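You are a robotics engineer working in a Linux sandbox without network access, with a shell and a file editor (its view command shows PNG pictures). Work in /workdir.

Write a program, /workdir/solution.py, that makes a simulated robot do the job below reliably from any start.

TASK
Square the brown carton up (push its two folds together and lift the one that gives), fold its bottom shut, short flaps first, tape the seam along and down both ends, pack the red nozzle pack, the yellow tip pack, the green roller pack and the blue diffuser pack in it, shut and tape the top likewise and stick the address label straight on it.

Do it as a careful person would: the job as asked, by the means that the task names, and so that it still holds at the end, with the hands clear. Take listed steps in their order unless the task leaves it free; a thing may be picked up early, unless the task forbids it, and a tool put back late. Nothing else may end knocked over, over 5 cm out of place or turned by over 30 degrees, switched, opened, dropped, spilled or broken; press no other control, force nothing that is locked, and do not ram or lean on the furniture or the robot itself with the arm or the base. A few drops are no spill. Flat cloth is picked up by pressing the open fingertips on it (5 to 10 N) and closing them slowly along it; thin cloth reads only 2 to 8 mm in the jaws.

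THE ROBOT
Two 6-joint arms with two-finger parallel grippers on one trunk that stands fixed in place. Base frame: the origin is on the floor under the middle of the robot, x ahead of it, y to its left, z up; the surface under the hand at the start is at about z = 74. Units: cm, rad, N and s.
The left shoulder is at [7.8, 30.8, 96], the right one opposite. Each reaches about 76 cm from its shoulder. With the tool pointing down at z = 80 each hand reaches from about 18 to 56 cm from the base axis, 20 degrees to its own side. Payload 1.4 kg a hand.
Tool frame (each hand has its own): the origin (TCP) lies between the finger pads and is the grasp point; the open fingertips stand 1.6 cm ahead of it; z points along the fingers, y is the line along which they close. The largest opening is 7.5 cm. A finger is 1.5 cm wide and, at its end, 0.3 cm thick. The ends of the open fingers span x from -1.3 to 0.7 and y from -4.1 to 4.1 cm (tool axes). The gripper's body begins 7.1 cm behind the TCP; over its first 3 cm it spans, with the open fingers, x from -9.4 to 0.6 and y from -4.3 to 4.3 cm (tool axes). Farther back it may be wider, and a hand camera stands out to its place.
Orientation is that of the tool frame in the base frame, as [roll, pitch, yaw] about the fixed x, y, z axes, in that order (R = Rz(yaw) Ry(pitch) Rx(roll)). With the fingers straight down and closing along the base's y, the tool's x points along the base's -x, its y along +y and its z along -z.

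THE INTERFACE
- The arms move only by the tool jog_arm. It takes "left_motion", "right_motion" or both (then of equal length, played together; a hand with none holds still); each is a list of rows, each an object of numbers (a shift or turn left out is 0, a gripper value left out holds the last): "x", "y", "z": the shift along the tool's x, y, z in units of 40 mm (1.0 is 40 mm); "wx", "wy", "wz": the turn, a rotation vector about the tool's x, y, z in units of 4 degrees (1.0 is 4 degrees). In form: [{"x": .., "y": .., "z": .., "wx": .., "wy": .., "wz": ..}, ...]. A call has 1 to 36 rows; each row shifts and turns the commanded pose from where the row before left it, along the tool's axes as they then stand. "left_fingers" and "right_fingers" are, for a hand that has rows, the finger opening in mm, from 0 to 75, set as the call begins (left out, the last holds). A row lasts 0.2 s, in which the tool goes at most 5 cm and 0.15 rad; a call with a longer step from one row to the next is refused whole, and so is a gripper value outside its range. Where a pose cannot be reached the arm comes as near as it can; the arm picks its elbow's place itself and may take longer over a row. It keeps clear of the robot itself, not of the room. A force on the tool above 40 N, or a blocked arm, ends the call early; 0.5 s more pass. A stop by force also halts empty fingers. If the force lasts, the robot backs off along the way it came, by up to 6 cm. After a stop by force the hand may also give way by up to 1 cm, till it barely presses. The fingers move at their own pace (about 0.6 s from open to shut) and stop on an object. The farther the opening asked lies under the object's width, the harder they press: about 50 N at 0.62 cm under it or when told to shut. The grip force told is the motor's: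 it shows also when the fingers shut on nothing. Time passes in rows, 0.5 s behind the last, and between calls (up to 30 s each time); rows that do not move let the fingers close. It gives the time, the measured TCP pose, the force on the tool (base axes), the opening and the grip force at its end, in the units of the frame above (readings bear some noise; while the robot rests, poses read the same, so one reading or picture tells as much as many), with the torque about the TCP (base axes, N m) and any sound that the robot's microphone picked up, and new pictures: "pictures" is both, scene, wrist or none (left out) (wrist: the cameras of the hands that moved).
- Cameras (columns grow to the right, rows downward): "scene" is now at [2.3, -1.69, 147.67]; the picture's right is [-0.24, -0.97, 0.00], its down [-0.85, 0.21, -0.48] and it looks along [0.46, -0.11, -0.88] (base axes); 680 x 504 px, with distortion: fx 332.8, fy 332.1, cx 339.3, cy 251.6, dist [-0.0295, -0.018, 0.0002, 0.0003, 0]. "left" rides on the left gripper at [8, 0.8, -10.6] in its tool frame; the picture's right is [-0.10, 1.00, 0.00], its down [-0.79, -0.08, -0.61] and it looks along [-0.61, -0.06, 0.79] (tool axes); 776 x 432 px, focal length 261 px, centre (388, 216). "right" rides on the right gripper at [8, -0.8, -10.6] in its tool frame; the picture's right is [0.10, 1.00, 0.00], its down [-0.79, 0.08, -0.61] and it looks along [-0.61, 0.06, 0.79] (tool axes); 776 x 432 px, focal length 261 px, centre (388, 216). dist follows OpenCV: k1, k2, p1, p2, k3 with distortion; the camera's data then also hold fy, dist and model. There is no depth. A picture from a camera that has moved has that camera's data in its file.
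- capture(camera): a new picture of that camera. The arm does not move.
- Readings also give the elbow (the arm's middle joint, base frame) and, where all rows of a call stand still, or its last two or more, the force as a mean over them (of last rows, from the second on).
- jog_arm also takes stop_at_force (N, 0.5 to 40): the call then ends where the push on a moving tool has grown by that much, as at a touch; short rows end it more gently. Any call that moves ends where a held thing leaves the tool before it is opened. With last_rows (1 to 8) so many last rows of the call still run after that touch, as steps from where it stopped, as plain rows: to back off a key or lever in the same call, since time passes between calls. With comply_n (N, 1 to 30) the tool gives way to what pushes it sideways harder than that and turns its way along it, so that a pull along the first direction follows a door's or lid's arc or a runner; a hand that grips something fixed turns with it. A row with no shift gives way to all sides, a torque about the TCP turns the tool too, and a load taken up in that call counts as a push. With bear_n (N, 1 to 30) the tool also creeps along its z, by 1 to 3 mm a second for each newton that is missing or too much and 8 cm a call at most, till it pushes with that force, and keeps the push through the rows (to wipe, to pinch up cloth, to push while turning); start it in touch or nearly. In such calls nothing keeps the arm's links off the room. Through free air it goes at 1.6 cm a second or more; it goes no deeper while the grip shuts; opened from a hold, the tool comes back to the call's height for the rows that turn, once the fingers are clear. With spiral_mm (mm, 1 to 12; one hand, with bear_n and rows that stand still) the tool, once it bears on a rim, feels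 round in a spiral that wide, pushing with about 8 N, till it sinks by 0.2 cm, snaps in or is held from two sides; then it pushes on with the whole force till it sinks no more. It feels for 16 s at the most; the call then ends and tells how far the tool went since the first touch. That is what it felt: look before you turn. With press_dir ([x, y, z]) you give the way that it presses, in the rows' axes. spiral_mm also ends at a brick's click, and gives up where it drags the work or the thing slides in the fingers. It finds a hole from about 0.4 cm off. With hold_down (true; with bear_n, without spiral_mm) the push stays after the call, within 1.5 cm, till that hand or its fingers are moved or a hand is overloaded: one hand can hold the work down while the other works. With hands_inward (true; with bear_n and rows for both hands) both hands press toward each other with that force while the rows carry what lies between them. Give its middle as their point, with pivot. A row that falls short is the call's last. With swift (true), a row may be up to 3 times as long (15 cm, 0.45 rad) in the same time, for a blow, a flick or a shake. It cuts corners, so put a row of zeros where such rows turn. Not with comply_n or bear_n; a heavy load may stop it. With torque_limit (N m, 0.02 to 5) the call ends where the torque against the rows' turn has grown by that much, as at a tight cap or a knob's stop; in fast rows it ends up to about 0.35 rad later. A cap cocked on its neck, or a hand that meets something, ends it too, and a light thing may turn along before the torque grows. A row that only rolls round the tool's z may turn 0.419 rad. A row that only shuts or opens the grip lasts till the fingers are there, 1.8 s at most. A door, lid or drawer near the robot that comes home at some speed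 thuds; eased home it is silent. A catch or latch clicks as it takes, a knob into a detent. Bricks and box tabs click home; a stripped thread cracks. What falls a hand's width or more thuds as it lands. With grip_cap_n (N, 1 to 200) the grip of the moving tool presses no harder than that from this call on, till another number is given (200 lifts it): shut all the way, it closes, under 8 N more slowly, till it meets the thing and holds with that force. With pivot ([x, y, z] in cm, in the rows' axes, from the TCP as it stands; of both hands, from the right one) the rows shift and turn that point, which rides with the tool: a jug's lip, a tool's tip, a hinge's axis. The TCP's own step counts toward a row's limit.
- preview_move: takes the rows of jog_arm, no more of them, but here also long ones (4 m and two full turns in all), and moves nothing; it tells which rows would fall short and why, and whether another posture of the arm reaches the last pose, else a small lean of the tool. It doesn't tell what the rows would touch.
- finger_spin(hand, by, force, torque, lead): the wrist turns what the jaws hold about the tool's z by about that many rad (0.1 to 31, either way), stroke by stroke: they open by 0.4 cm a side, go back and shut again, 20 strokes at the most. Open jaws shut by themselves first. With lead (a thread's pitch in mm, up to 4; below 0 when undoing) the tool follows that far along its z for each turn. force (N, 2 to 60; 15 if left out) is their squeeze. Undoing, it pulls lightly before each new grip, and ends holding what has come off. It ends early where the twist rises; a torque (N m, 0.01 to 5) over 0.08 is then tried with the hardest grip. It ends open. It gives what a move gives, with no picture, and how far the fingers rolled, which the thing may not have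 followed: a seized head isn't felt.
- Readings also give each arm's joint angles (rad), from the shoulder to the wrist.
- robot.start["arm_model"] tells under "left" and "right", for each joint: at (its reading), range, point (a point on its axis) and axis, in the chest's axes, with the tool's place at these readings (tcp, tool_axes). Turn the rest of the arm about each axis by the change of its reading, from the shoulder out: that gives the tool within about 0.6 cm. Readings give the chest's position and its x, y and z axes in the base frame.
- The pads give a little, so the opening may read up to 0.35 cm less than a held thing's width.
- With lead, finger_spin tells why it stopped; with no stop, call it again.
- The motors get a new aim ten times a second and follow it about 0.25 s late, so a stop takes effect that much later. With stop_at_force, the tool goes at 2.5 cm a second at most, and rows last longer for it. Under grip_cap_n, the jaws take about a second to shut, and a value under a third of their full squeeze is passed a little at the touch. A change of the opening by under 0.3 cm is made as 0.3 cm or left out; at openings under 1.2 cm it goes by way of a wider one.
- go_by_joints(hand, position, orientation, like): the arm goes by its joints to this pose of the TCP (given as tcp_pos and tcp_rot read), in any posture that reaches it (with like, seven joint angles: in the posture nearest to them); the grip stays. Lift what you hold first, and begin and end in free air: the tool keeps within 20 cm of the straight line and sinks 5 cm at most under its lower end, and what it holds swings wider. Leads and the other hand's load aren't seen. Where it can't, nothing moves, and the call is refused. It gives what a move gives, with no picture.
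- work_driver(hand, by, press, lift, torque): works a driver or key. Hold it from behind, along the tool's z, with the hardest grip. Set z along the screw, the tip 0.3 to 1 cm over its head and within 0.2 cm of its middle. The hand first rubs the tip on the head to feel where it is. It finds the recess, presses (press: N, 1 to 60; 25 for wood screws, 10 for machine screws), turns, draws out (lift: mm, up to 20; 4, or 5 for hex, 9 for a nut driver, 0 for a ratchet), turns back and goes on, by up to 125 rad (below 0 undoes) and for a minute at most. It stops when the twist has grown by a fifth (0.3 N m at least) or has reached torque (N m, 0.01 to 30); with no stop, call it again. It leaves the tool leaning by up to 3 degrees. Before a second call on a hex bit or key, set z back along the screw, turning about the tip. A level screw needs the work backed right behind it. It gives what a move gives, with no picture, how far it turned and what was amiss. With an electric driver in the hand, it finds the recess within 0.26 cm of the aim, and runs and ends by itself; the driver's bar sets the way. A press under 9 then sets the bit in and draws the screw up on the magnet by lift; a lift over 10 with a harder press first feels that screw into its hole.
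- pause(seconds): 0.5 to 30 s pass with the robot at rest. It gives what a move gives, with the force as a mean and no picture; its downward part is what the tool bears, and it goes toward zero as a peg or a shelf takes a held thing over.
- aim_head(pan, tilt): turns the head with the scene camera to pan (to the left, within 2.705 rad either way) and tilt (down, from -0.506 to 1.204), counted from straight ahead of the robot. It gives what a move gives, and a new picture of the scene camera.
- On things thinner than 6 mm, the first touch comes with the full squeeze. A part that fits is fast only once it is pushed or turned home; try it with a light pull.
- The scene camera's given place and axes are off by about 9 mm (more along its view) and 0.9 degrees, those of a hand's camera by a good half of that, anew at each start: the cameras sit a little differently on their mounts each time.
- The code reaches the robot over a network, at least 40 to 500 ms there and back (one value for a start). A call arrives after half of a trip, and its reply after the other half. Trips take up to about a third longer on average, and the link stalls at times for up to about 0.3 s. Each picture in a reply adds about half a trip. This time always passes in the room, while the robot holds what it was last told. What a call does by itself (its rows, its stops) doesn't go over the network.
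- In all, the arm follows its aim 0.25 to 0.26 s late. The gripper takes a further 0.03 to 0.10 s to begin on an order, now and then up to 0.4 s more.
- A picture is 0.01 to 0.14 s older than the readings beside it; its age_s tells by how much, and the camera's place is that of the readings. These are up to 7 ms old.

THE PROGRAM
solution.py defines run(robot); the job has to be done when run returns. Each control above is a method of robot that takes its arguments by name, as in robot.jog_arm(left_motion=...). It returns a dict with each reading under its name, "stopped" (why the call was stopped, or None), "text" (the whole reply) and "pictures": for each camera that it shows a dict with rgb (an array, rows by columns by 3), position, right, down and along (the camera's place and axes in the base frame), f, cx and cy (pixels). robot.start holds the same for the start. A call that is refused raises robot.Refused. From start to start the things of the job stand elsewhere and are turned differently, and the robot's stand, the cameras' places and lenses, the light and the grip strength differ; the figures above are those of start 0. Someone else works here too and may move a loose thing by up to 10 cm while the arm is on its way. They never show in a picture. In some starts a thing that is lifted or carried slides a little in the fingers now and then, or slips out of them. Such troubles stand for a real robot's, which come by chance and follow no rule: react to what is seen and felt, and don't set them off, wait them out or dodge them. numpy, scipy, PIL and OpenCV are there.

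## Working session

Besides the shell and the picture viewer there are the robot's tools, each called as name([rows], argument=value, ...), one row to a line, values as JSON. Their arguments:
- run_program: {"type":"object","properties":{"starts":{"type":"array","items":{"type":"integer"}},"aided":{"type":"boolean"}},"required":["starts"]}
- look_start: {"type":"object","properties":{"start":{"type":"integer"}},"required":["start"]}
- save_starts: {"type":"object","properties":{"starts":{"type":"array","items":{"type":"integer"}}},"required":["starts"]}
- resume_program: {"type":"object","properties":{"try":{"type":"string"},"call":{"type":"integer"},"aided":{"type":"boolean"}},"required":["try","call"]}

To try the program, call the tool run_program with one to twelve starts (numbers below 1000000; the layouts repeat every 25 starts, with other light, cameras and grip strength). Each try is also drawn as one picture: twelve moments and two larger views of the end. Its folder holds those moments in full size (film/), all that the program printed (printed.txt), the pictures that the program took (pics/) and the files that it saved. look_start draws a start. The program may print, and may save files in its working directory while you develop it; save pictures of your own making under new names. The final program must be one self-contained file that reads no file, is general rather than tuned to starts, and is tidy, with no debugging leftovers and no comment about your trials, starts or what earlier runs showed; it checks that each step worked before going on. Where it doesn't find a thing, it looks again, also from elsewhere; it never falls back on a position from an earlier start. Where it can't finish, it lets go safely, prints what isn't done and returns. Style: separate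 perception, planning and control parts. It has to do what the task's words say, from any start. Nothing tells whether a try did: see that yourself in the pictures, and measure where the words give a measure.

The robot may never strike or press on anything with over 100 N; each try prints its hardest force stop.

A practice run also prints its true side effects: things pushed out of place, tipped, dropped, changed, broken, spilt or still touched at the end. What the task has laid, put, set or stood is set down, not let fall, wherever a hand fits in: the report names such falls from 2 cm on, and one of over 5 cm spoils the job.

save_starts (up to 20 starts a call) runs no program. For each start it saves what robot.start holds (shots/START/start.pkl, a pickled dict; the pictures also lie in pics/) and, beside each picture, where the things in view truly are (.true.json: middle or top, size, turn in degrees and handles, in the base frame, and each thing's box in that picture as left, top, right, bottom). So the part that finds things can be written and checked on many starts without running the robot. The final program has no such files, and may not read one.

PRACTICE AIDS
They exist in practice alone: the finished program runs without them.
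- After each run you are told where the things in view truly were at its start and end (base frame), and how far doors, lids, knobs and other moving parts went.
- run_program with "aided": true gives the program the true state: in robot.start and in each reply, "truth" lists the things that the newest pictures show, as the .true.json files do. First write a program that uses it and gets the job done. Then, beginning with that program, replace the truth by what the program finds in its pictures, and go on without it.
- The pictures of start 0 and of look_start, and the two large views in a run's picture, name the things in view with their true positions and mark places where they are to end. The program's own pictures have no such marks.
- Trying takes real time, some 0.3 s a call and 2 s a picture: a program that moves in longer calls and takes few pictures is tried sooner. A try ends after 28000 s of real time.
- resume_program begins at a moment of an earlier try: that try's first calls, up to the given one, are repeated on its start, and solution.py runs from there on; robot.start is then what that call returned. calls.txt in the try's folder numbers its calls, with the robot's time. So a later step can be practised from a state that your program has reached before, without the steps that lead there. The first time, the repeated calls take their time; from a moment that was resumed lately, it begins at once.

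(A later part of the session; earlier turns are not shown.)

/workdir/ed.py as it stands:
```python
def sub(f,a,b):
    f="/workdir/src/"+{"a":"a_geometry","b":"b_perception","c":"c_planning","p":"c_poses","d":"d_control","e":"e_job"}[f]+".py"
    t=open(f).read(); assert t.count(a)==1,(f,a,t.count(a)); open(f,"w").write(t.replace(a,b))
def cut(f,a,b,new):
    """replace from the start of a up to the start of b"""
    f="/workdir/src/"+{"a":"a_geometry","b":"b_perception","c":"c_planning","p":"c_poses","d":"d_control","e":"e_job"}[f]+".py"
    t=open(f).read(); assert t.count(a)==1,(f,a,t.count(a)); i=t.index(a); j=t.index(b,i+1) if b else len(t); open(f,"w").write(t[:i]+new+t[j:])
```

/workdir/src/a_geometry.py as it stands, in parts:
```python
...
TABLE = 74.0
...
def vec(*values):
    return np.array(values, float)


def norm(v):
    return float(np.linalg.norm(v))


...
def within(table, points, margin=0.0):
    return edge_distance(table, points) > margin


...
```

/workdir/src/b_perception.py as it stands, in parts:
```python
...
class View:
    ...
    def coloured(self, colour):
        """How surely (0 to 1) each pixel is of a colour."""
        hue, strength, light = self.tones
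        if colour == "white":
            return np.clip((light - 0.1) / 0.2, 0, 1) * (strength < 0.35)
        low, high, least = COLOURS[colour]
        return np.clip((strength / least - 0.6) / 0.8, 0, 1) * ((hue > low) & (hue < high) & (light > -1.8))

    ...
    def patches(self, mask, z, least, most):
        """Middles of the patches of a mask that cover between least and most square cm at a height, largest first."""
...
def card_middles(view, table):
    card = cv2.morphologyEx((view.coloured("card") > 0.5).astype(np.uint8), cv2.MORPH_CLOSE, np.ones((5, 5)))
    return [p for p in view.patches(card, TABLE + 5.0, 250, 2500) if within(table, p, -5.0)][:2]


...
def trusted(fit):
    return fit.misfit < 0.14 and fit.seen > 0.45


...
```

```bash
cd /workdir && cat src/d_control.py; sed -n 60,135p src/c_poses.py
```

```text
# =====================================================================================================================
# Control: moving the soft arms and the head, and the steps of the job.
# =====================================================================================================================

class Trouble(Exception):
    """A step did not work."""


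def expect(condition, trouble):
    """Passes on what holds, and raises Trouble for what does not."""
    if not condition:
        raise Trouble(trouble)
    return condition


class Arms:
    """Keeps the commanded pose of both hands and turns tool poses into the robot's rows."""

    def __init__(self, robot):
        self.robot = robot
        self.reply = robot.start
        ARM_ERROR.update(dict.fromkeys(SIDES, NO_ERROR))
        MOST_LAG.update(dict.fromkeys(SIDES, FULL_LAG))
        self.aim = {side: self.pose(side) for side in SIDES}
        self.load = {side: np.zeros((0, 4)) for side in SIDES}
        self.heard, self.adrift = "", set()

    def reading(self, side):
        turn = Rotation.from_euler("xyz", self.reply[side + "_tcp_rot"]).as_matrix()
        return Pose(np.array(self.reply[side + "_tcp_pos"], float), turn)

    def pose(self, side):
        return as_true(side, self.reading(side))

    def allow_for(self, side, error):
        """From now on an arm's readings and commands allow for this error."""
        command = as_read(side, self.aim[side])
        ARM_ERROR[side] = error
        self.aim[side] = as_true(side, command)

    def point(self, side, offset=TIP):
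        return spot(self.pose(side), *offset)

    def opening(self, side):
        return float(self.reply[side + "_finger_gap"])

    def hand(self, side):
        return np.vstack([hand_balls(side, round(self.opening(side), 1)), self.load[side]])

    def lagging(self, side, goal):
        """The command for a goal close by, given how far the hand lags behind its command here."""
        now, aim = self.pose(side), self.aim[side]
        return Pose(goal.p + aim.p - now.p, aim.R @ now.R.T @ goal.R)

    def send(self, paths, fingers, options):
        """One call of the robot, with poses as it reads them. Returns whether the hands were sent all the way."""
        call = dict(options)
        ways = {side: [as_read(side, self.aim[side])] + path for side, path in paths.items()}
        for side, way in ways.items():
            steps = [np.r_[a.R.T @ (b.p - a.p), np.degrees(turn_of(a.R.T @ b.R))] / 4.0 for a, b in zip(way, way[1:])]
            call[side + "_motion"] = [dict(zip(("x", "y", "z", "wx", "wy", "wz"), map(float, step))) for step in steps]
        call.update({side + "_fingers": float(np.clip(10 * value, 0, 75)) for side, value in fingers.items()})
        try:
            self.reply = self.robot.jog_arm(**call)
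        except self.robot.Refused as refusal:
            raise Trouble(f"a move was refused: {refusal}") from refusal
        self.heard += str(self.reply.get("heard") or "")
        stopped, short = self.reply["stopped"], "out of reach" in self.reply["text"]
        for side, way in ways.items():
            self.aim[side] = self.anchor(side) if stopped or short else as_true(side, way[-1])
            if stopped and "blocked" in stopped and side in stopped:
                MOST_LAG[side] = max(MOST_LAG[side] - 1.0, FULL_LAG - 2.0)
        expect(not stopped, f"a move was stopped: {stopped}")
        return not short

    def anchor(self, side):
        """Where a call has ended early, the robot's own aim is not known; a move by joints to where the hand stands sets it anew.
        If that is refused here, the hand is adrift till the end of its next travel."""
        pose = within_reach(side, self.pose(side))
        p, R = as_read(side, pose)
        self.adrift.add(side)
        with contextlib.suppress(self.robot.Refused):
            self.reply = self.robot.go_by_joints(hand=side, position=p.tolist(), orientation=Rotation.from_matrix(R).as_euler("xyz").tolist(),
                                                 like=np.insert(solve_joints(side, pose)[0], 2, 0.0).tolist())
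            self.adrift.remove(side)
        return pose

    def move(self, goals, step=1.0, turn=3.5, fingers=None, wait=0, **options):
        """Moves hands in step along straight lines through their goals, at most step cm and turn degrees a row."""
        goals = {side: goal if isinstance(goal, list) else [goal] for side, goal in goals.items()}
        at = {side: as_read(side, self.aim[side]) for side in goals}
        paths = {side: [] for side in goals}
        for k in range(max(map(len, goals.values()))):
            to = {side: as_read(side, within_reach(side, goal[min(k, len(goal) - 1)])) for side, goal in goals.items()}
            count = 1 + int(max(max(norm(to[s].p - at[s].p) / step, angle_between(at[s].R, to[s].R) / turn) for s in to))
            for side in to:
                paths[side] += [between(at[side], to[side], (i + 1) / count) for i in range(count)]
            at = to
        paths = {side: path + path[-1:] * wait for side, path in paths.items()}
        return all(self.send({side: path[first:first + 36] for side, path in paths.items()}, fingers or {}, options)
                   for first in range(0, max(map(len, paths.values())), 36))

    def grip(self, side, opening, force=200.0):
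        self.move({side: self.aim[side]}, fingers={side: opening}, wait=3, grip_cap_n=force)

    def let_go(self, side, opening):
        self.load[side] = np.zeros((0, 4))
        self.grip(side, opening)

    def settle(self, goals, fingers=None, tolerance=0.3):
        """Takes out what the hands lag behind their goals, and sets the fingers meanwhile."""
        for _ in range(3):
            again = {}
            for side, goal in goals.items():
                now, aim, goal = self.pose(side), self.aim[side], within_reach(side, goal)
                if norm(goal.p - now.p) > tolerance or side in (fingers or {}):
                    again[side] = Pose(aim.p + np.clip(goal.p - now.p, -1.5, 1.5), between(now, goal, 0.7).R @ now.R.T @ aim.R)
            if again:
                self.move(again, fingers=fingers, wait=1 if fingers else 0)
            fingers = None

    def travel(self, goals, blocks, keep=2.5, shut=True):
        """Brings hands to their goals by ways that keep clear of the blocks and of each other; empty hands shut."""
        goals = {side: goal for side, goal in goals.items() if not alike(goal, self.aim[side], 0.05, 0.2)}
        hands = {side: self.hand(side) for side in SIDES}
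        ways = {}
        for order in itertools.permutations(goals):
            at, ways = dict(self.aim), {}
            for side in order:
                beside = arm_balls(other(side), at[other(side)], hands[other(side)])
                ways[side], at[side] = plan_travel(side, at[side], goals[side], hands[side], blocks, beside, keep), goals[side]
            if all(ways.values()):
                break
        expect(all(ways.values()), "there is no free way for a hand")
        both = len(ways) == 2 and in_step(ways, hands)
        for part in [both] if both else [{side: way} for side, way in ways.items()]:
            fingers = {side: 0.0 for side in part if shut and not len(self.load[side]) and self.opening(side) > 0.2
                       and clearance(arm_balls(side, self.pose(side), hands[side]), blocks) > 0.5}
            expect(self.move(part, step=4.8, turn=8.2, fingers=fingers), "a hand fell short on its way")
        for side in self.adrift & set(goals):
            self.aim[side] = self.anchor(side)
            self.move({side: goals[side]})

    def pause(self, seconds):
        self.reply = self.robot.pause(seconds=seconds)


class Eyes:
    """Takes pictures and finds the things in them."""

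    HEAD_POSES = ((0.0, 1.0), (-0.45, 0.95), (0.35, 1.0))

    def __init__(self, robot, arms):
        self.robot, self.arms = robot, arms
        self.mounts, self.head = dict.fromkeys(("scene", *SIDES), np.zeros(6)), None

    def picture(self, head):
        if head == self.head:
            return self.robot.capture(camera="scene")["pictures"]["scene"]
        self.head = head
        return self.robot.aim_head(pan=head[0], tilt=head[1])["pictures"]["scene"]

    def calibrate(self):
        heads = ((-0.75, 1.1), (0.0, 1.2), (0.75, 1.1), (0.0, 0.65), self.HEAD_POSES[0])
        self.mounts["scene"] = calibrate_head([self.picture(head) for head in heads][::-1])

    def scene(self, head=HEAD_POSES[0]):
        hiding = [arm_balls(side, self.arms.pose(side), hand_balls(side, round(self.arms.opening(side), 1))) for side in SIDES]
        return View(self.picture(head), self.mounts["scene"], np.vstack(hiding))

    def shot(self, side):
        """A hand's pose as read, and the picture of its camera."""
        return self.arms.reading(side), self.robot.capture(camera=side)["pictures"][side]

    def hand(self, side):
        read, picture = self.shot(side)
        return hand_view(picture, read, as_true(side, read), self.mounts[side])

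    def find(self, finders):
        """The fits of those things that are found, each by its finder; for what is missed the head looks again, turned."""
        found = {}
        for head in self.HEAD_POSES:
            if len(found) < len(finders):
                view = self.scene(head)
                fits = {name: finder(view) for name, finder in finders.items() if name not in found}
                found.update({name: fit.values for name, fit in fits.items() if trusted(fit)})
        return found

def sweep(start, goal, count=5):
    return [between(start, goal, t) for t in np.linspace(0, 1, count)]


def plan_drag(start, goal, blocks, table):
    """Frames and two presses that drag the flat carton to a goal, or as far towards it as one go allows; None if none do."""
    points = {"left": [(x, y, 1.1) for y in (5, 8, 0) for x in (0, -4, 4, 9, -9)],
              "right": [(x, y, 1.3) for y in (-19, -15, -23) for x in (0, -4, 4, 9, -9)]}
    for part in (1.0, 0.6, 0.35):
        frames = sweep(start, between(start, goal, part))
        presses = {side: plan_press(side, frames, points[side], blocks, table) for side in SIDES}
        if all(presses.values()) and all(ball_clearance(*[arm_balls(side, press_pose(side, frame, presses[side]), hand_balls(side, 0.0))
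                                                          for side in SIDES]) > 2.0 for frame in frames):
            return frames, presses
    return None


FORK_OPENING, OVERBEND, NEAREST_TUBE = 0.5, 135.0, 40.5
BRACING_TIP, FORK_TIP = finger_edge(1), finger_edge(-1, FORK_OPENING)


def bracing_pose(carton, point, angle=0.0, force=np.zeros(3)):
    """The left fingertip at the fold that stays down; it leans and then backs away as the short walls pass an angle."""
    point = point + carton.R @ LEFT * max(0.0, 9.2 * math.tan(math.radians(max(angle - 90, 0))) - 5.0)
    pose = placing(point, leaning(yaw_of(carton.R) - 65, np.interp(angle, (30, 105), (28, 58)), -1), BRACING_TIP)
    return bearing("left", pose, (point, force))


def fork_pose(carton, point, force=np.zeros(3)):
    """The right fingertips, a little apart, at the fold that gives."""
    return bearing("right", placing(point, leaning(yaw_of(carton.R) + 65, 40, 1), FORK_TIP), (point, force))


def fold_arc(angle, radius=SHORT_WALL):
    """How far the fold that gives has come, in the carton's frame, when the short walls stand at an angle."""
    return vec(0.0, SHORT_WALL - radius * cos(angle), radius * sin(angle) - 0.5)


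def plan_squaring_place(carton, station, blocks, table, bother):
    """Where the flat carton is best squared: where it lies, unless a place by the station is worth the bother."""
    def rate(frame):
        braced, giving = spot(frame, 0, FOLD_BRACED, 0), spot(frame, 0, FOLD_GIVING, 0)
        along = frame.R @ LEFT
        if not within(table, [braced + 3 * along, giving - 3 * along, frame.p], 6.0):
            return -1.0
        swept = min(gap_between(flat_block(f), blocks) for f in sweep(carton, frame)[1:]) - min(gap_between(flat_block(carton), blocks), 1.5)
        left = [bracing_pose(frame, braced + 0.5 * UP, angle) for angle in (0, 105, OVERBEND)] + [bracing_pose(frame, braced + 2.5 * along)]
        right = [fork_pose(frame, giving - 3.5 * along)] + [fork_pose(frame, giving + frame.R @ fold_arc(angle)) for angle in (60, OVERBEND)]
        return min(0.05 + swept / 10, (frame.p[0] - NEAREST_TUBE) / 20, fitness("left", left, hand_balls("left", 0.0), blocks), fitness("right", right, hand_balls("right", FORK_OPENING), blocks))

    def cost(frame):
        offset = frame.p - station.p + 7.0 * LEFT
        return 0.008 * norm(offset * vec(1, 0.7, 0)) + 0.003 * abs(yaw_of(frame.R) + 3) + bother * (frame is not carton)

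    places = [on_table(NEAREST_TUBE + x, station.p[1] + y, yaw) for x in np.arange(0.6, 9, 1.5) for y in range(-15, 6, 2) for yaw in (-15, -3, 9)]
    return best_of([carton] + places, rate, cost)


# --- The open tube, which a squeeze on its walls would shear: it is stood up by its upper long flap, and shifted by two corners ---

# How the left hand nips the flap: from where, how far left of its middle, and how far it bends the flap out at first.
Nip = namedtuple("Nip", "azimuth along bend")
NIP_DEPTH = 2.3
NIPS = [Nip(*values) for values in itertools.product(range(-70, -34, 5), (3.5, 4.5), (20, 26, 32))]


def tube_frame(place, roll):
    """The middle of the tube, rolled so far about the edge over which it comes to stand on a place."""
    R = place.R @ rot_y(roll)
    return Pose(spot(place, -HALF_WIDTH, 0, 0) + R @ vec(-HALF_TUBE, 0, HALF_WIDTH), R)


def nip_pose(frame, nip, bend=0.0, lift=None, back=0.0):
    """The hand on the flap when that is bent out by an angle; till the jaws shut, the flap may be lifted less than that."""
    hinge = spot(frame, FLAP - HALF_TUBE, nip.along, LONG_FLAPS[0].half)
```

```bash
cd /workdir && cp -r src src_bak13 && PYTHONPATH=/workdir python3 - <<'E'
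from ed import sub,cut
sub('b','''def card_middles(view, table):
    card = cv2.morphologyEx((view.coloured("card") > 0.5).astype(np.uint8), cv2.MORPH_CLOSE, np.ones((5, 5)))
    return [p for p in view.patches(card, TABLE + 5.0, 250, 2500) if within(table, p, -5.0)][:2]
''','''def card_middles(view, table):
    card = cv2.morphologyEx((view.coloured("card") > 0.5).astype(np.uint8), cv2.MORPH_CLOSE, np.ones((5, 5)))
    return [p for p in view.patches(card, TABLE + 5.0, 250, 2500) if within(table, p, 2.0)][:2]
''')
sub('b','''        fit = anywhere if not trusted(fit) or trusted(anywhere) and anywhere.misfit < 0.6 * fit.misfit else fit
''','''        if trusted(anywhere) and within(table, vec(*anywhere.values[:2], TABLE)):
            fit = anywhere if not trusted(fit) or anywhere.misfit < 0.6 * fit.misfit and norm(anywhere.values[:2] - fit.values[:2]) < 15.0 else fit
''')
E
sed -n 283,292p src/a_geometry.py; ls runs/116_start104 runs/116_start104/pics | head -30; grep -n "TROUBLE\|STEP\|STOPPED" runs/116_start104/trace.txt | head -60
```

```text
def edge_distance(table, points):
    """How far the outermost of the points lies within the table's edges."""
    return float((table.half[:2] - np.abs((np.atleast_2d(points) - table.centre) @ table.R)[:, :2]).min())


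def within(table, points, margin=0.0):
    return edge_distance(table, points) > margin

runs/116_start104:
calls.txt
film
film.png
log.pkl
pics
printed.txt
solution.py
states.pkl
trace.txt

runs/116_start104/pics:
000_left.json
000_left.png
000_right.json
000_right.png
000_scene.json
000_scene.png
002_scene.json
002_scene.png
003_scene.json
003_scene.png
004_scene.json
004_scene.png
005_scene.json
005_scene.png
006_scene.json
006_scene.png
007_scene.json
007_scene.png
1:=== STEP 0 finding the things at call 0
57:=== STEP 1 squaring the carton up at call 39
109:#84 211 move<open_out<square_up L[40. 10. 75.4] F[0 3 3] g0.0 R[48.4 -27.5 82.7] F[0 -1 0] g0.6 STOPPED stopped in row 10 (left hand): the force on the tool passed its limit at 40 N (the readings are from after the stop); the commanded pose is now the measured one | th=19
112:TROUBLE a move was stopped: stopped in row 10 (left hand): the force on the tool passed its limit at 40 N (the readings are from after the stop); the commanded pose is now the measured one @ send < <genexpr>
132:#98 240 move<open_out<square_up L[40. 9.7 75.5] F[0 1 0] g0.0 R[47.9 -25.3 80.7] F[2 0 0] g0.6 STOPPED stopped in row 7 (left hand): the force on the tool passed its limit at 40 N (the readings are from after the stop); the commanded pose is now the measured one
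135:TROUBLE a move was stopped: stopped in row 7 (left hand): the force on the tool passed its limit at 40 N (the readings are from after the stop); the commanded pose is now the measured one @ send < <genexpr>
220:TROUBLE the blue pack has moved @ see_pack_below < take_pack
275:=== STEP 2 standing it bottom up at call 202
295:TROUBLE the box has not rolled @ roll_box < stand_bottom_up
310:TROUBLE the box cannot be shifted @ shift_box < roll_box
325:TROUBLE the box cannot be shifted @ shift_box < roll_box
340:TROUBLE the box cannot be shifted @ shift_box < roll_box
```

```bash
cd /workdir && sed -n 57,345p runs/116_start104/trace.txt | cut -c1-190
```

```text
=== STEP 1 squaring the carton up at call 39
--- attempt square_up at call 39
#40 104 move<travel<take_pack<clear_away cpu10 L[31.2 11.8 81.5] F[1 -1 1] g0.0 R[20. -50.1 98.1] F[0 0 0] g0.0
#41 106 move<settle<take_pack<clear_away L[31.1 11.8 81.4] F[-1 0 0] g7.4
#42 106 shot<hand<see_pack_below<take_pack PIC
    find_pack_below green [ 30.9  11.7 100. ] misfit 0.05 seen 0.91
#43 108 move<take_pack<clear_away<make_room L[30.9 11.6 76.5] F[0 0 2] g7.4
#44 111 move<grip<take_pack<clear_away L[30.8 11.6 76.4] F[0 0 0] g4.6
#45 113 move<take_pack<clear_away<make_room L[30.5 12. 80.9] F[-3 1 -1] g4.6 | green=[30.2 11.9 80.1],8,t1
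#46 116 move<travel<put_pack<clear_away L[40.5 37.5 81.3] F[-2 -1 -1] g4.6 | green=[40.5 37.3 80.4],43,t1
#47 118 move<put_pack<clear_away<make_room L[41.1 37.5 76.4] F[-2 0 3] g4.6 | green=[41.1 37.3 75.6],43,t0
#48 120 move<grip<let_go<put_pack L[41.3 37.5 76.4] F[0 0 2] g6.8
#49 122 move<put_pack<clear_away<make_room L[41.2 37.5 81.3] F[1 1 -1] g6.8
#50 126 move<travel<take_pack<clear_away L[42. 13.9 81.5] F[-1 2 0] g0.0
#51 128 move<settle<take_pack<clear_away L[42.1 14. 81.4] F[-1 0 0] g7.5
#52 128 shot<hand<see_pack_below<take_pack PIC
    find_pack_below yellow [ 42.2  14.  128.9] misfit 0.06 seen 0.92
#53 130 move<take_pack<clear_away<make_room L[42.3 13.9 76.6] F[0 0 1] g7.5
#54 133 move<grip<take_pack<clear_away L[42.3 14. 76.5] F[0 0 0] g4.2
#55 135 move<take_pack<clear_away<make_room L[41.6 14.2 80.7] F[-2 1 -2] g4.2 | yellow=[41.2 14.2 79.6],-52,t2
#56 138 move<travel<put_pack<clear_away L[50.6 37.7 81.2] F[-1 0 -1] g4.2 | yellow=[50.7 37.6 79.9],-91,t1
#57 140 move<put_pack<clear_away<make_room L[51.2 37.5 76.7] F[3 2 1] g4.2 | yellow=[51.1 37.4 75.4],-91,t0
#58 142 move<grip<let_go<put_pack L[51.2 37.4 76.3] F[0 0 0] g6.4
#59 144 move<put_pack<clear_away<make_room L[51.1 37.3 81.3] F[-1 0 -2] g6.4
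#60 152 move<travel<take_pack<clear_away L[61.1 -0.1 80.8] F[0 0 -2] g0.0
#61 153 move<settle<take_pack<clear_away L[61.5 -0.5 82.1] F[-4 3 -1] g7.5
#62 154 move<settle<take_pack<clear_away L[61.5 -0.6 81.7] F[6 -5 -1] g7.5
#63 155 move<settle<take_pack<clear_away L[61.3 -0.4 80.8] F[8 -6 -1] g7.5
#64 155 shot<hand<see_pack_below<take_pack PIC
    find_pack_below red [61.5 -0.8 34. ] misfit 0.01 seen 0.98
#65 158 move<take_pack<clear_away<make_room L[61.7 -0.8 76.9] F[-6 5 2] g7.5
#66 160 move<grip<take_pack<clear_away L[61.6 -0.9 76.9] F[-2 2 0] g5.5 | red=[61. -0.3 75.5],25,t0
#67 162 move<take_pack<clear_away<make_room L[60.8 -0.2 80.8] F[-3 2 -2] g5.5 | red=[60.3 0.1 79.3],25,t1
#68 169 move<travel<put_pack<clear_away L[33. 32.6 81.2] F[0 0 1] g5.5 | red=[33.3 32.1 80. ],-39,t1
#69 172 move<put_pack<clear_away<make_room L[33.9 32.4 76.5] F[-3 -2 3] g5.5 | red=[34.2 31.9 75.5],-42,t0
#70 174 move<grip<let_go<put_pack L[33.9 32.4 76.4] F[-1 0 2] g7.5
#71 175 move<put_pack<clear_away<make_room L[33.8 32.4 81.5] F[0 1 -2] g7.5
#72 182 move<travel<approach<make_room L[41.1 -1.1 80.6] F[-2 3 1] g0.0 R[40.3 -25.9 80.6] F[0 -1 1] g0.0
#73 182 picture<scene<find<see_carton PIC
    find_carton  [41.6 -6.6 -2. ] misfit 0.01 seen 0.87
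#74 185 move<drag<make_room<square_up L[39.9 0.1 76. ] F[-2 3 12] g0.0 R[39.5 -26.2 76.8] F[-5 -2 14] g0.0
#75 188 move<drag<make_room<square_up L[39.9 4.8 75.9] F[-1 -2 6] g0.0 R[45.1 -21.3 76.9] F[-3 -1 8] g0.0
#76 190 move<drag<make_room<square_up L[39.6 4.8 79.8] F[1 -1 -1] g0.0 R[45.1 -21.4 80.7] F[0 1 -2] g0.0
#77 190 picture<scene<find<see_carton PIC
    find_carton  [43.6 -2.  13.1] misfit 0.01 seen 0.89
#78 197 move<travel<approach<open_out L[39.6 11.4 78.2] F[-1 0 1] g0.0 R[49.6 -31. 78.1] F[-5 2 1] g0.0
#79 198 move<settle<approach<open_out R[49.6 -31. 78.1] F[0 1 0] g0.6
#80 198 picture<scene<find<see_carton PIC
    find_carton  [43.5 -2.  13.1] misfit 0.01 seen 0.96
#81 201 move<open_out<square_up L[39.8 11.3 75.3] F[-4 2 9] g0.0 R[49.5 -30.9 75.7] F[-4 0 5] g0.6
#82 204 move<open_out<square_up L[40.1 9.7 75.6] F[-2 3 3] g0.0 R[49.2 -28.8 75.8] F[0 -6 2] g0.6
#83 208 move<open_out<square_up L[40.1 9.7 75.5] F[0 6 8] g0.0 R[48.9 -28.4 78.3] F[0 -8 0] g0.6
#84 211 move<open_out<square_up L[40. 10. 75.4] F[0 3 3] g0.0 R[48.4 -27.5 82.7] F[0 -1 0] g0.6 STOPPED stopped in row 10 (left hand): the force on the tool passed its limit at 40 N (the rea
#85 212 anchor<move<open_out<square_up
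#86 214 anchor<move<open_out<square_up
TROUBLE a move was stopped: stopped in row 10 (left hand): the force on the tool passed its limit at 40 N (the readings are from after the stop); the commanded pose is now the measured one @
#87 215 move<free_hands L[40.1 10.1 75.4] F[0 0 0] g0.0 R[48.5 -27.9 82.3] F[-1 0 1] g0.6 | th=5
#88 220 move<travel<park<free_hands L[20. 49.9 97.9] F[1 4 1] g0.0 R[20.2 -49.9 97.9] F[1 -1 1] g0.0
#89 220 picture<scene<find<see_things PIC
    find_gun  [ 44.1 -53.4   9.8] misfit 0.02 seen 0.95
    find_label  [59.1 13.1  0. ] misfit 0.03 seen 1.00
#90 220 picture<scene<find<see_things PIC
    find_pack red (34.4,31.9,139)(8.0, 5.4, 3.0) misfit 0.00 seen 0.95
    find_pack yellow (51.3,37.5,89)(6.2, 4.2, 2.8) misfit 0.02 seen 0.91
    find_pack green (41.3,37.3,134)(4.6, 4.6, 3.2) misfit 0.03 seen 0.85
    find_pack blue (47.2,24.9,21)(7.2, 3.6, 3.0) misfit 0.05 seen 0.83
#91 220 picture<scene<find<see_carton PIC
    find_carton  [43.6 -1.8 13. ] misfit 0.01 seen 0.98
#92 227 move<travel<approach<open_out L[39.8 11.5 78.2] F[-1 1 0] g0.0 R[49.5 -30.8 78.3] F[0 0 0] g0.0
#93 229 move<settle<approach<open_out R[49.5 -30.8 78. ] F[-6 2 2] g0.6
#94 229 picture<scene<find<see_carton PIC
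    find_carton  [43.6 -1.8 12.9] misfit 0.01 seen 0.98
#95 232 move<open_out<square_up L[39.8 11.5 75.3] F[-4 3 11] g0.0 R[49.6 -30.7 75.7] F[-6 1 6] g0.6
#96 234 move<open_out<square_up L[40. 9.8 75.6] F[-3 5 4] g0.0 R[49.2 -28.3 75.8] F[2 -5 0] g0.6
#97 238 move<open_out<square_up L[40. 9.8 75.5] F[-2 6 8] g0.0 R[49. -27.6 78.8] F[2 -8 0] g0.6 | th=17
#98 240 move<open_out<square_up L[40. 9.7 75.5] F[0 1 0] g0.0 R[47.9 -25.3 80.7] F[2 0 0] g0.6 STOPPED stopped in row 7 (left hand): the force on the tool passed its limit at 40 N (the readi
#99 241 anchor<move<open_out<square_up
#100 242 anchor<move<open_out<square_up
TROUBLE a move was stopped: stopped in row 7 (left hand): the force on the tool passed its limit at 40 N (the readings are from after the stop); the commanded pose is now the measured one @ 
#101 244 move<free_hands L[40. 9.8 75.5] F[0 0 0] g0.0 R[48.1 -25.6 80.5] F[1 0 -1] g0.6
#102 249 move<travel<park<free_hands L[20. 49.9 97.9] F[-1 -2 -2] g0.0 R[20.1 -50. 98. ] F[1 0 0] g0.0
#103 249 picture<scene<find<see_things PIC
    find_gun  [ 44.1 -53.4   9.8] misfit 0.02 seen 0.95
    find_label  [59.1 13.1  0.2] misfit 0.03 seen 1.00
#104 249 picture<scene<find<see_things PIC
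    find_pack red (34.3,31.9,139)(8.0, 5.4, 3.0) misfit 0.00 seen 0.95
    find_pack yellow (51.3,37.5,89)(6.2, 4.2, 2.8) misfit 0.01 seen 0.92
    find_pack green (41.2,37.3,135)(4.6, 4.6, 3.2) misfit 0.04 seen 0.85
    find_pack blue (47.2,24.8,22)(7.2, 3.6, 3.0) misfit 0.05 seen 0.82
#105 249 picture<scene<find<see_carton PIC
    find_carton  [43.1 -1.9 11.1] misfit 0.01 seen 0.98
#106 256 move<travel<approach<open_out L[39.8 11.4 78.2] F[-2 2 1] g0.0 R[48. -31.1 78.1] F[-1 0 2] g0.0 | th=6
#107 258 move<settle<approach<open_out R[48.1 -31. 78.1] F[-1 1 0] g0.6
#108 258 picture<scene<find<see_carton PIC
    find_carton  [43.2 -1.9 11.1] misfit 0.01 seen 0.98
#109 261 move<open_out<square_up L[39.8 11.3 75.3] F[-2 2 8] g0.0 R[48.3 -31. 75.7] F[-3 1 5] g0.6
#110 263 move<open_out<square_up L[40. 9.8 75.6] F[-4 5 5] g0.0 R[47.8 -28.6 75.8] F[2 -4 1] g0.6
#111 267 move<open_out<square_up L[39.9 9.7 75.5] F[-1 7 8] g0.0 R[47.5 -27.8 79. ] F[2 -8 2] g0.6 | th=18
#112 270 move<open_out<square_up L[39.6 8.2 75.6] F[-2 2 1] g0.0 R[44.5 -23.2 83.5] F[1 -2 0] g0.6
#113 276 move<bend_over<open_out<square_up L[38.6 14.6 74.9] F[0 0 -1] g0.0 R[42.5 -3.9 85. ] F[3 -1 0] g0.6
#114 297 pause<bend_over<open_out<square_up
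#115 301 move<bend_over<open_out<square_up R[46.4 -21.4 91.9] F[-3 0 -1] g0.6 | th=4
#116 301 picture<scene<find<see_carton PIC
    find_carton  [42.2  1.7 12.   0.5] misfit 0.02 seen 0.97
#117 301 picture<scene<find<see_carton PIC
    find_carton  [42.1  1.7 12.1] misfit 0.01 seen 0.98
#118 312 move<travel<take_pack<clear_away cpu3 L[34.3 31.9 81.6] F[-1 0 1] g0.0 R[20. -49.9 98. ] F[-1 0 -1] g0.0
#119 313 move<settle<take_pack<clear_away L[34.3 31.9 81.3] F[-1 -1 0] g7.5
#120 313 shot<hand<see_pack_below<take_pack PIC | C=[41.8 1.7 74.2],-79,t0
    find_pack_below red [ 34.2  31.9 139. ] misfit 0.03 seen 0.95
#121 315 move<take_pack<clear_away<make_room L[34.4 31.9 76.4] F[-1 0 1] g7.5
#122 318 move<grip<take_pack<clear_away L[34.3 31.9 76.3] F[1 1 0] g5.4
#123 320 move<take_pack<clear_away<make_room L[33.6 31.8 81. ] F[0 1 -2] g5.4 | red=[33.4 31.7 80. ],-42,t2
#124 324 move<travel<put_pack<clear_away L[57.9 30. 80.9] F[-6 1 -2] g5.4 | red=[57.6 29.5 79.9],44,t2
#125 326 move<put_pack<clear_away<make_room L[58.8 30. 76.5] F[-2 0 1] g5.4 | red=[58.5 29.6 75.6],44,t1
#126 328 move<grip<let_go<put_pack L[58.9 30. 76.4] F[0 0 1] g7.5
#127 329 move<put_pack<clear_away<make_room L[58.9 30. 81.6] F[2 -1 -1] g7.5
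#128 334 move<travel<approach<open_out L[38.5 14.9 78.1] F[-1 0 1] g0.0 R[47.6 -27.3 78.2] F[-2 1 0] g0.0
#129 336 move<settle<approach<open_out R[47.8 -27.4 78.2] F[-2 1 1] g0.6
#130 336 picture<scene<find<see_carton PIC
    find_carton  [42.1  1.7 12.2] misfit 0.01 seen 0.98
#131 339 move<open_out<square_up L[38.5 14.8 75.3] F[-5 4 9] g0.0 R[47.8 -27.3 75.7] F[-4 0 5] g0.6
#132 341 move<open_out<square_up L[38.8 13.3 75.6] F[-4 6 7] g0.0 R[47.3 -24.9 75.8] F[1 -6 2] g0.6
#133 345 move<open_out<square_up L[38.8 13.3 75.5] F[-2 8 8] g0.0 R[47. -24.2 79.1] F[3 -10 2] g0.6 | th=18
#134 348 move<open_out<square_up L[38.4 12.2 75.4] F[-2 4 3] g0.0 R[44.1 -20.2 83.4] F[-3 -2 1] g0.6 | C=[41.1 0.5 75.2],-80,t5 | th=40
#135 355 move<bend_over<open_out<square_up L[37.4 18.1 74.9] F[0 0 -2] g0.0 R[41.6 -0.5 85. ] F[-1 -1 0] g0.6 | C=[40.3 8.4 81.6],-77,t42 | th=20
#136 376 pause<bend_over<open_out<square_up
#137 380 move<bend_over<open_out<square_up R[45.8 -17.8 91.8] F[-6 1 0] g0.6 | C=[41. 5.1 74.5],-77,t2 | th=4
#138 380 picture<scene<find<see_carton PIC
    find_carton  [41.4  5.1 13.2  2.5] misfit 0.02 seen 0.97
#139 380 picture<scene<find<see_carton PIC
    find_carton  [41.4  5.  13.6] misfit 0.01 seen 0.98
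#140 386 move<travel<approach<open_out L[37.5 18.2 78.1] F[-4 0 2] g0.0 R[47.6 -23.7 78.1] F[-1 0 0] g0.0
#141 388 move<settle<approach<open_out R[47.7 -23.9 78.1] F[-2 1 0] g0.6
#142 388 picture<scene<find<see_carton PIC
    find_carton  [41.4  5.  13.7] misfit 0.01 seen 0.98
#143 391 move<open_out<square_up L[37.5 18.1 75.3] F[-4 3 9] g0.0 R[47.8 -23.7 75.8] F[3 -4 4] g0.6
#144 393 move<open_out<square_up L[37.8 16.5 75.6] F[-3 5 5] g0.0 R[47.1 -21.3 75.9] F[1 -4 1] g0.6
#145 397 move<open_out<square_up L[37.7 16.5 75.5] F[0 8 8] g0.0 R[46.9 -20.4 79.1] F[1 -10 2] g0.6 | th=20
#146 400 move<open_out<square_up L[37.6 16.2 75.4] F[-2 8 5] g0.0 R[44.1 -17. 83.6] F[2 -5 0] g0.6 | C=[40.6 4.6 74.2],-80,t0 | th=46
#147 406 move<bend_over<open_out<square_up L[36.1 21.3 74.9] F[0 0 -2] g0.0 R[40.8 3. 84.9] F[2 0 0] g0.6 | C=[39.4 11.7 81.5],-76,t41 | th=25
#148 427 pause<bend_over<open_out<square_up
#149 431 move<bend_over<open_out<square_up R[45.4 -14.1 91.9] F[-1 -1 -1] g0.6 | C=[40.2 8.6 74.2],-77,t0 | th=8
#150 431 picture<scene<find<see_carton PIC
    find_carton  [40.6  8.5 14.   4.3] misfit 0.02 seen 0.97
#151 431 picture<scene<find<see_carton PIC
    find_carton  [40.7  8.4 14.5] misfit 0.02 seen 0.99
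#152 438 move<travel<approach<open_out L[36.7 21.6 78.1] F[-2 0 1] g0.0 R[47.3 -20.2 78.1] F[0 1 0] g0.0
#153 439 move<settle<approach<open_out R[47.4 -20.3 78.2] F[-1 0 0] g0.6
#154 439 picture<scene<find<see_carton PIC
    find_carton  [40.7  8.5 14.6] misfit 0.02 seen 0.98
#155 442 move<open_out<square_up L[36.6 21.5 75.3] F[-5 4 12] g0.0 R[47.5 -20.1 75.7] F[-4 -2 5] g0.6
#156 445 move<open_out<square_up L[36.9 19.8 75.6] F[-3 4 4] g0.0 R[46.9 -17.7 75.9] F[0 -6 2] g0.6
#157 448 move<open_out<square_up L[36.6 19.3 75.4] F[1 5 3] g0.0 R[45.4 -14.9 79.6] F[2 -4 0] g0.6 | C=[40.3 7.8 74.2],-77,t0 | th=34
#158 456 move<bend_over<open_out<square_up L[35.2 24.3 75. ] F[0 0 -2] g0.0 R[40.1 6.6 84.7] F[-3 -2 0] g0.6 | C=[38.8 14.9 81.7],-76,t43 | blue=[46.6 27.2 75.5],-167,t0 | th=24
#159 476 pause<bend_over<open_out<square_up
#160 480 move<bend_over<open_out<square_up R[45. -10.6 91.4] F[-6 0 -1] g0.6 | C=[39.3 12.7 77.5],-76,t18
#161 480 picture<scene<find<see_carton PIC
    find_carton  [41.3 12.3 20.4 35.2] misfit 0.06 seen 0.95
#162 487 move<travel<take_pack<clear_away L[47.1 24.7 81.5] F[3 0 0] g0.0 R[20.2 -49.7 98. ] F[0 0 0] g0.0 | C=[39.5 12. 74.2],-76,t0 | th=8
#163 489 move<settle<take_pack<clear_away L[47.3 24.9 81.5] F[0 1 1] g7.5
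#164 489 shot<hand<see_pack_below<take_pack PIC
    find_pack_below blue [47.  27.6 15.1] misfit 0.03 seen 0.93
TROUBLE the blue pack has moved @ see_pack_below < take_pack
#165 490 move<free_hands L[47.3 24.9 81.5] F[2 0 -1] g7.5 R[20.2 -49.5 98. ] F[2 0 1] g0.0
#166 492 move<free_hands L[44.1 23.7 89. ] F[1 0 -2] g7.5
#167 496 move<travel<park<free_hands L[20. 50. 98.1] F[2 1 1] g0.0 R[20.1 -49.6 98. ] F[0 0 0] g0.0
#168 496 picture<scene<find<see_things PIC
    find_gun  [ 44.1 -53.4   9.8] misfit 0.02 seen 0.95
    find_label  [59.1 13.1  0. ] misfit 0.03 seen 1.00
#169 496 picture<scene<find<see_things PIC
    find_pack red (58.6,29.6,44)(8.0, 5.4, 3.0) misfit 0.02 seen 0.87
    find_pack yellow (51.3,37.5,90)(6.2, 4.2, 2.8) misfit 0.02 seen 0.91
    find_pack green (41.2,37.3,45)(4.6, 4.6, 3.2) misfit 0.03 seen 0.86
    find_pack blue (46.8,27.3,15)(7.2, 3.6, 3.0) misfit 0.06 seen 0.83
#170 496 picture<scene<find<see_carton PIC
    find_carton  [39.9 12.  14.7  4.3] misfit 0.02 seen 0.97
#171 496 picture<scene<find<see_carton PIC
    find_carton  [39.9 12.  14.6  3.7] misfit 0.02 seen 0.97
#172 496 picture<scene<find<see_carton PIC
    find_carton  [39.9 12.  15.4] misfit 0.02 seen 0.98
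#173 505 move<travel<approach<make_room L[38.2 17. 80.5] F[1 1 0] g0.0 R[44.5 -6.4 80.7] F[-3 0 1] g0.0
#174 506 move<settle<approach<make_room R[44.4 -6.6 80.6] F[1 1 2] g0.0
#175 506 picture<scene<find<see_carton PIC
    find_carton  [39.9 12.1 15.4] misfit 0.01 seen 0.89
#176 510 move<drag<make_room<square_up L[36.5 17.7 76. ] F[-5 5 15] g0.0 R[44.1 -7.2 76.8] F[-4 -4 13] g0.0 | C=[40.2 12.1 74.2],-75,t0 | th=2
#177 513 move<drag<make_room<square_up L[40.3 2.4 76.1] F[-1 5 6] g0.0 R[44.8 -23.2 76.8] F[0 4 4] g0.0 | C=[43.2 -3.5 74.2],-81,t0
#178 516 move<drag<make_room<square_up L[40.2 2.5 79.8] F[0 0 -1] g0.0 R[44.7 -23. 80.6] F[0 -1 -2] g0.0
#179 516 picture<scene<find<see_carton PIC
    find_carton  [43.5 -3.4  9.4] misfit 0.01 seen 0.88
#180 522 move<travel<approach<open_out L[40.4 10.1 78.1] F[0 -2 0] g0.0 R[47.5 -32.4 78.2] F[-3 2 1] g0.0
#181 524 move<settle<approach<open_out R[47.6 -32.6 78.1] F[-1 1 -1] g0.6
#182 524 picture<scene<find<see_carton PIC
    find_carton  [43.5 -3.4  9.3] misfit 0.01 seen 0.97
#183 527 move<open_out<square_up L[40.6 9.9 75.3] F[-5 3 10] g0.0 R[47.7 -32.5 75.7] F[-5 0 6] g0.6
#184 530 move<open_out<square_up L[40.5 9.4 75.5] F[-2 8 8] g0.0 R[47.3 -29.6 75.8] F[1 -4 1] g0.6 | C=[43. -2.2 74.2],-81,t0
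#185 534 move<open_out<square_up L[40.4 9.5 75.4] F[-2 7 9] g0.0 R[47. -28.6 79. ] F[0 -9 1] g0.6 | th=16
#186 536 move<open_out<square_up L[39.9 7.6 75.5] F[0 1 0] g0.0 R[44.1 -24. 83.4] F[1 -1 0] g0.6 | C=[42.3 -4.1 76.2],-82,t11 | th=33
#187 543 move<bend_over<open_out<square_up L[39.2 14.2 74.9] F[1 -1 -2] g0.0 R[42.8 -4.6 84.9] F[1 -1 1] g0.6 | C=[41.9 4.4 81.5],-80,t42 | label=[59. 13. 82.2],-90,t0 | th=20
#188 564 pause<bend_over<open_out<square_up
#189 568 move<bend_over<open_out<square_up R[46.1 -22.3 91.8] F[-6 1 -1] g0.6 | C=[42.2 1.7 74.2],-80,t0 | label=[59. 13. 81.5],-90,t0 | th=3
#190 568 picture<scene<find<see_carton PIC
    find_carton  [42.8  1.4 10.9 -6.5] misfit 0.01 seen 0.98
#191 568 picture<scene<find<see_carton PIC
    find_carton  [42.4  1.7 10.3] misfit 0.01 seen 0.96
#192 574 move<travel<approach<open_out L[39.3 15.1 78.1] F[-2 1 1] g0.0 R[47. -27.3 78.2] F[-1 0 1] g0.0
#193 575 move<settle<approach<open_out R[47. -27.4 78.2] F[-1 0 1] g0.6
#194 575 picture<scene<find<see_carton PIC
    find_carton  [42.3  1.7 10.6] misfit 0.01 seen 0.96
#195 578 move<open_out<square_up L[39.3 15.1 75.3] F[-4 4 9] g0.0 R[46.9 -27.3 75.7] F[-2 -1 6] g0.6
#196 581 move<open_out<square_up L[39.5 13.7 75.4] F[-2 6 5] g0.0 R[46.7 -25.2 75.8] F[0 -5 3] g0.6
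#197 585 move<open_out<square_up L[39.4 13.7 75.4] F[-2 7 10] g0.0 R[46.7 -24.5 78.9] F[-2 -8 3] g0.6 | C=[42.1 2.1 74.2],-80,t0 | th=15
#198 588 move<open_out<square_up L[39.4 13.6 75.4] F[-3 10 6] g0.0 R[45.7 -22.4 83.9] F[7 -9 2] g0.6 | th=35
#199 595 move<bend_over<open_out<square_up L[38.3 18.4 75.2] F[-1 0 3] g0.0 R[42.3 0.2 86.4] F[-2 -4 5] g0.6 | th=135
#200 615 pause<bend_over<open_out<square_up
#201 620 move<bend_over<open_out<square_up R[45.4 -17.9 91.8] F[-1 1 -1] g0.6 | C=[41.9 1.7 74.2],-80,t0 | th=92
#202 620 picture<scene<find<see_carton PIC
    find_carton  [42.1  2.1 10.8 91.4] misfit 0.02 seen 0.95
=== STEP 2 standing it bottom up at call 202
--- attempt stand_bottom_up at call 202
#203 620 picture<scene<find<see_carton PIC
    find_carton  [42.   2.2 10.8 91.1] misfit 0.02 seen 0.95
#204 629 move<travel<approach<carry_tube L[26.9 4.5 102.4] F[0 0 1] g0.0 R[26.5 -47.7 96.9] F[2 -3 2] g0.0
#205 632 move<travel<approach<carry_tube L[25.2 2.5 91.8] F[0 -2 0] g0.0 R[20.1 -49.6 97.8] F[0 -1 0] g0.0
#206 633 move<settle<approach<carry_tube L[25.2 2.5 91.6] F[0 0 1] g7.5 R[19.8 -49.9 98. ] F[-1 0 1] g0.0
#207 633 picture<scene<find<see_carton PIC
    find_carton  [41.8  2.9 11.2 88.2] misfit 0.01 seen 0.85
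#208 636 move<carry_tube<roll_box<stand_bottom_up L[31.3 3.9 89.5] F[-1 1 2] g7.5
#209 638 move<carry_tube<roll_box<stand_bottom_up L[31.4 4.1 90.5] F[-1 1 -1] g2.5
#210 639 move<carry_tube<roll_box<stand_bottom_up L[32.4 3.5 93.2] F[-1 -1 1] g0.3 | C=[41.7 1.4 74.6],-79,t5 | bB=-24
#211 647 move<carry_tube<roll_box<stand_bottom_up L[47.9 -1. 99.8] F[-3 1 2] g0.3 | C=[34.7 -2.1 86.2],-91,t80 | bB=2 | th=81
#212 649 move<carry_tube<roll_box<stand_bottom_up L[48.6 -0.9 97.8] F[-6 2 1] g0.3 | C=[33.5 -2. 86.6],-91,t90
#213 651 move<grip<carry_tube<roll_box L[47.8 -0.5 96.9] F[0 1 0] g7.5 | bB=-3
#214 653 move<carry_tube<roll_box<stand_bottom_up L[47.2 1.5 104. ] F[5 -2 2] g7.5
#215 653 picture<scene<find<see_carton PIC
    find_carton  [ 43.3 -92.2  84.    1.3   0.    1.9   0.9] misfit 0.00 seen 0.72
#216 653 picture<scene<roll_box<stand_bottom_up PIC
    top_face  plain
TROUBLE the box has not rolled @ roll_box < stand_bottom_up
#217 656 move<free_hands L[47.2 1.6 103.9] F[2 -1 1] g7.5 R[19.7 -49.5 97.8] F[1 -1 1] g0.0
#218 661 move<travel<park<free_hands L[20. 50. 98.] F[2 1 0] g0.0 R[19.8 -49.5 97.8] F[0 1 -1] g0.0
#219 661 picture<scene<find<see_things PIC
    find_gun  [ 44.  -53.4   9.9] misfit 0.02 seen 0.95
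    find_label  [59.1 13.3 -1.6] misfit 0.05 seen 0.93
#220 661 picture<scene<find<see_things PIC
    find_pack red (58.6,29.6,44)(8.0, 5.4, 3.0) misfit 0.02 seen 0.87
    find_pack yellow (51.3,37.6,89)(6.2, 4.2, 2.8) misfit 0.02 seen 0.91
    find_pack green (41.2,37.3,135)(4.6, 4.6, 3.2) misfit 0.03 seen 0.86
    find_pack blue (46.8,27.3,15)(7.2, 3.6, 3.0) misfit 0.05 seen 0.84
#221 661 picture<scene<find<see_carton PIC
    find_carton  [ 41.1 -94.7 -12.2  90.7] misfit 0.01 seen 0.64
#222 661 picture<scene<find<see_carton PIC
    find_carton  [ 42.4 -96.2  -2.4  89.3] misfit 0.00 seen 0.72
TROUBLE the box cannot be shifted @ shift_box < roll_box
#223 666 move<free_hands L[19.9 50.1 98. ] F[0 0 0] g0.0 R[19.7 -49.2 97.7] F[2 -3 2] g0.0
#224 667 move<travel<park<free_hands L[19.9 50.1 98. ] F[0 -1 0] g0.0 R[19.9 -49.5 97.9] F[-1 1 -1] g0.0
#225 667 picture<scene<find<see_things PIC
    find_gun  [ 44.1 -53.4   9.9] misfit 0.02 seen 0.95
    find_label  [59.2 13.3 -1.5] misfit 0.05 seen 0.93
#226 667 picture<scene<find<see_things PIC
    find_pack red (58.6,29.6,44)(8.0, 5.4, 3.0) misfit 0.02 seen 0.87
    find_pack yellow (51.3,37.6,88)(6.2, 4.2, 2.8) misfit 0.02 seen 0.92
    find_pack green (41.2,37.3,135)(4.6, 4.6, 3.2) misfit 0.03 seen 0.87
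    find_pack blue (46.8,27.3,15)(7.2, 3.6, 3.0) misfit 0.05 seen 0.84
#227 667 picture<scene<find<see_carton PIC
    find_carton  [ 42.6 -96.4  -1.2  89.5] misfit 0.01 seen 0.73
#228 667 picture<scene<find<see_carton PIC
    find_carton  [ 42.7 -96.5  -0.6  88.7] misfit 0.00 seen 0.73
TROUBLE the box cannot be shifted @ shift_box < roll_box
#229 672 move<free_hands L[19.9 50.1 98. ] F[0 0 0] g0.0 R[19.8 -49.2 97.7] F[1 -1 0] g0.0
#230 673 move<travel<park<free_hands L[20. 50. 98.] F[1 0 0] g0.0 R[19.9 -49.5 97.8] F[-1 2 -2] g0.0
#231 673 picture<scene<find<see_things PIC
    find_gun  [ 44.1 -53.4   9.9] misfit 0.02 seen 0.95
    find_label  [59.1 13.3 -1.6] misfit 0.05 seen 0.93
#232 673 picture<scene<find<see_things PIC
    find_pack red (58.6,29.6,44)(8.0, 5.4, 3.0) misfit 0.02 seen 0.87
    find_pack yellow (51.3,37.6,89)(6.2, 4.2, 2.8) misfit 0.02 seen 0.91
    find_pack green (41.2,37.3,134)(4.6, 4.6, 3.2) misfit 0.03 seen 0.87
    find_pack blue (46.8,27.3,15)(7.2, 3.6, 3.0) misfit 0.05 seen 0.84
#233 673 picture<scene<find<see_carton PIC
    find_carton  [ 42.4 -96.2  -2.3  89.5] misfit 0.00 seen 0.71
#234 673 picture<scene<find<see_carton PIC
    find_carton  [ 42.2 -96.1  -3.2  90. ] misfit 0.00 seen 0.70
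TROUBLE the box cannot be shifted @ shift_box < roll_box
#235 678 move<free_hands L[20. 50. 98.] F[0 0 0] g0.0 R[19.8 -49.3 97.8] F[2 -2 2] g0.0
#236 679 move<travel<park<free_hands R[19.9 -49.5 97.9] F[-1 3 -3] g0.0
FAILED standing it bottom up: the box cannot be shifted
```

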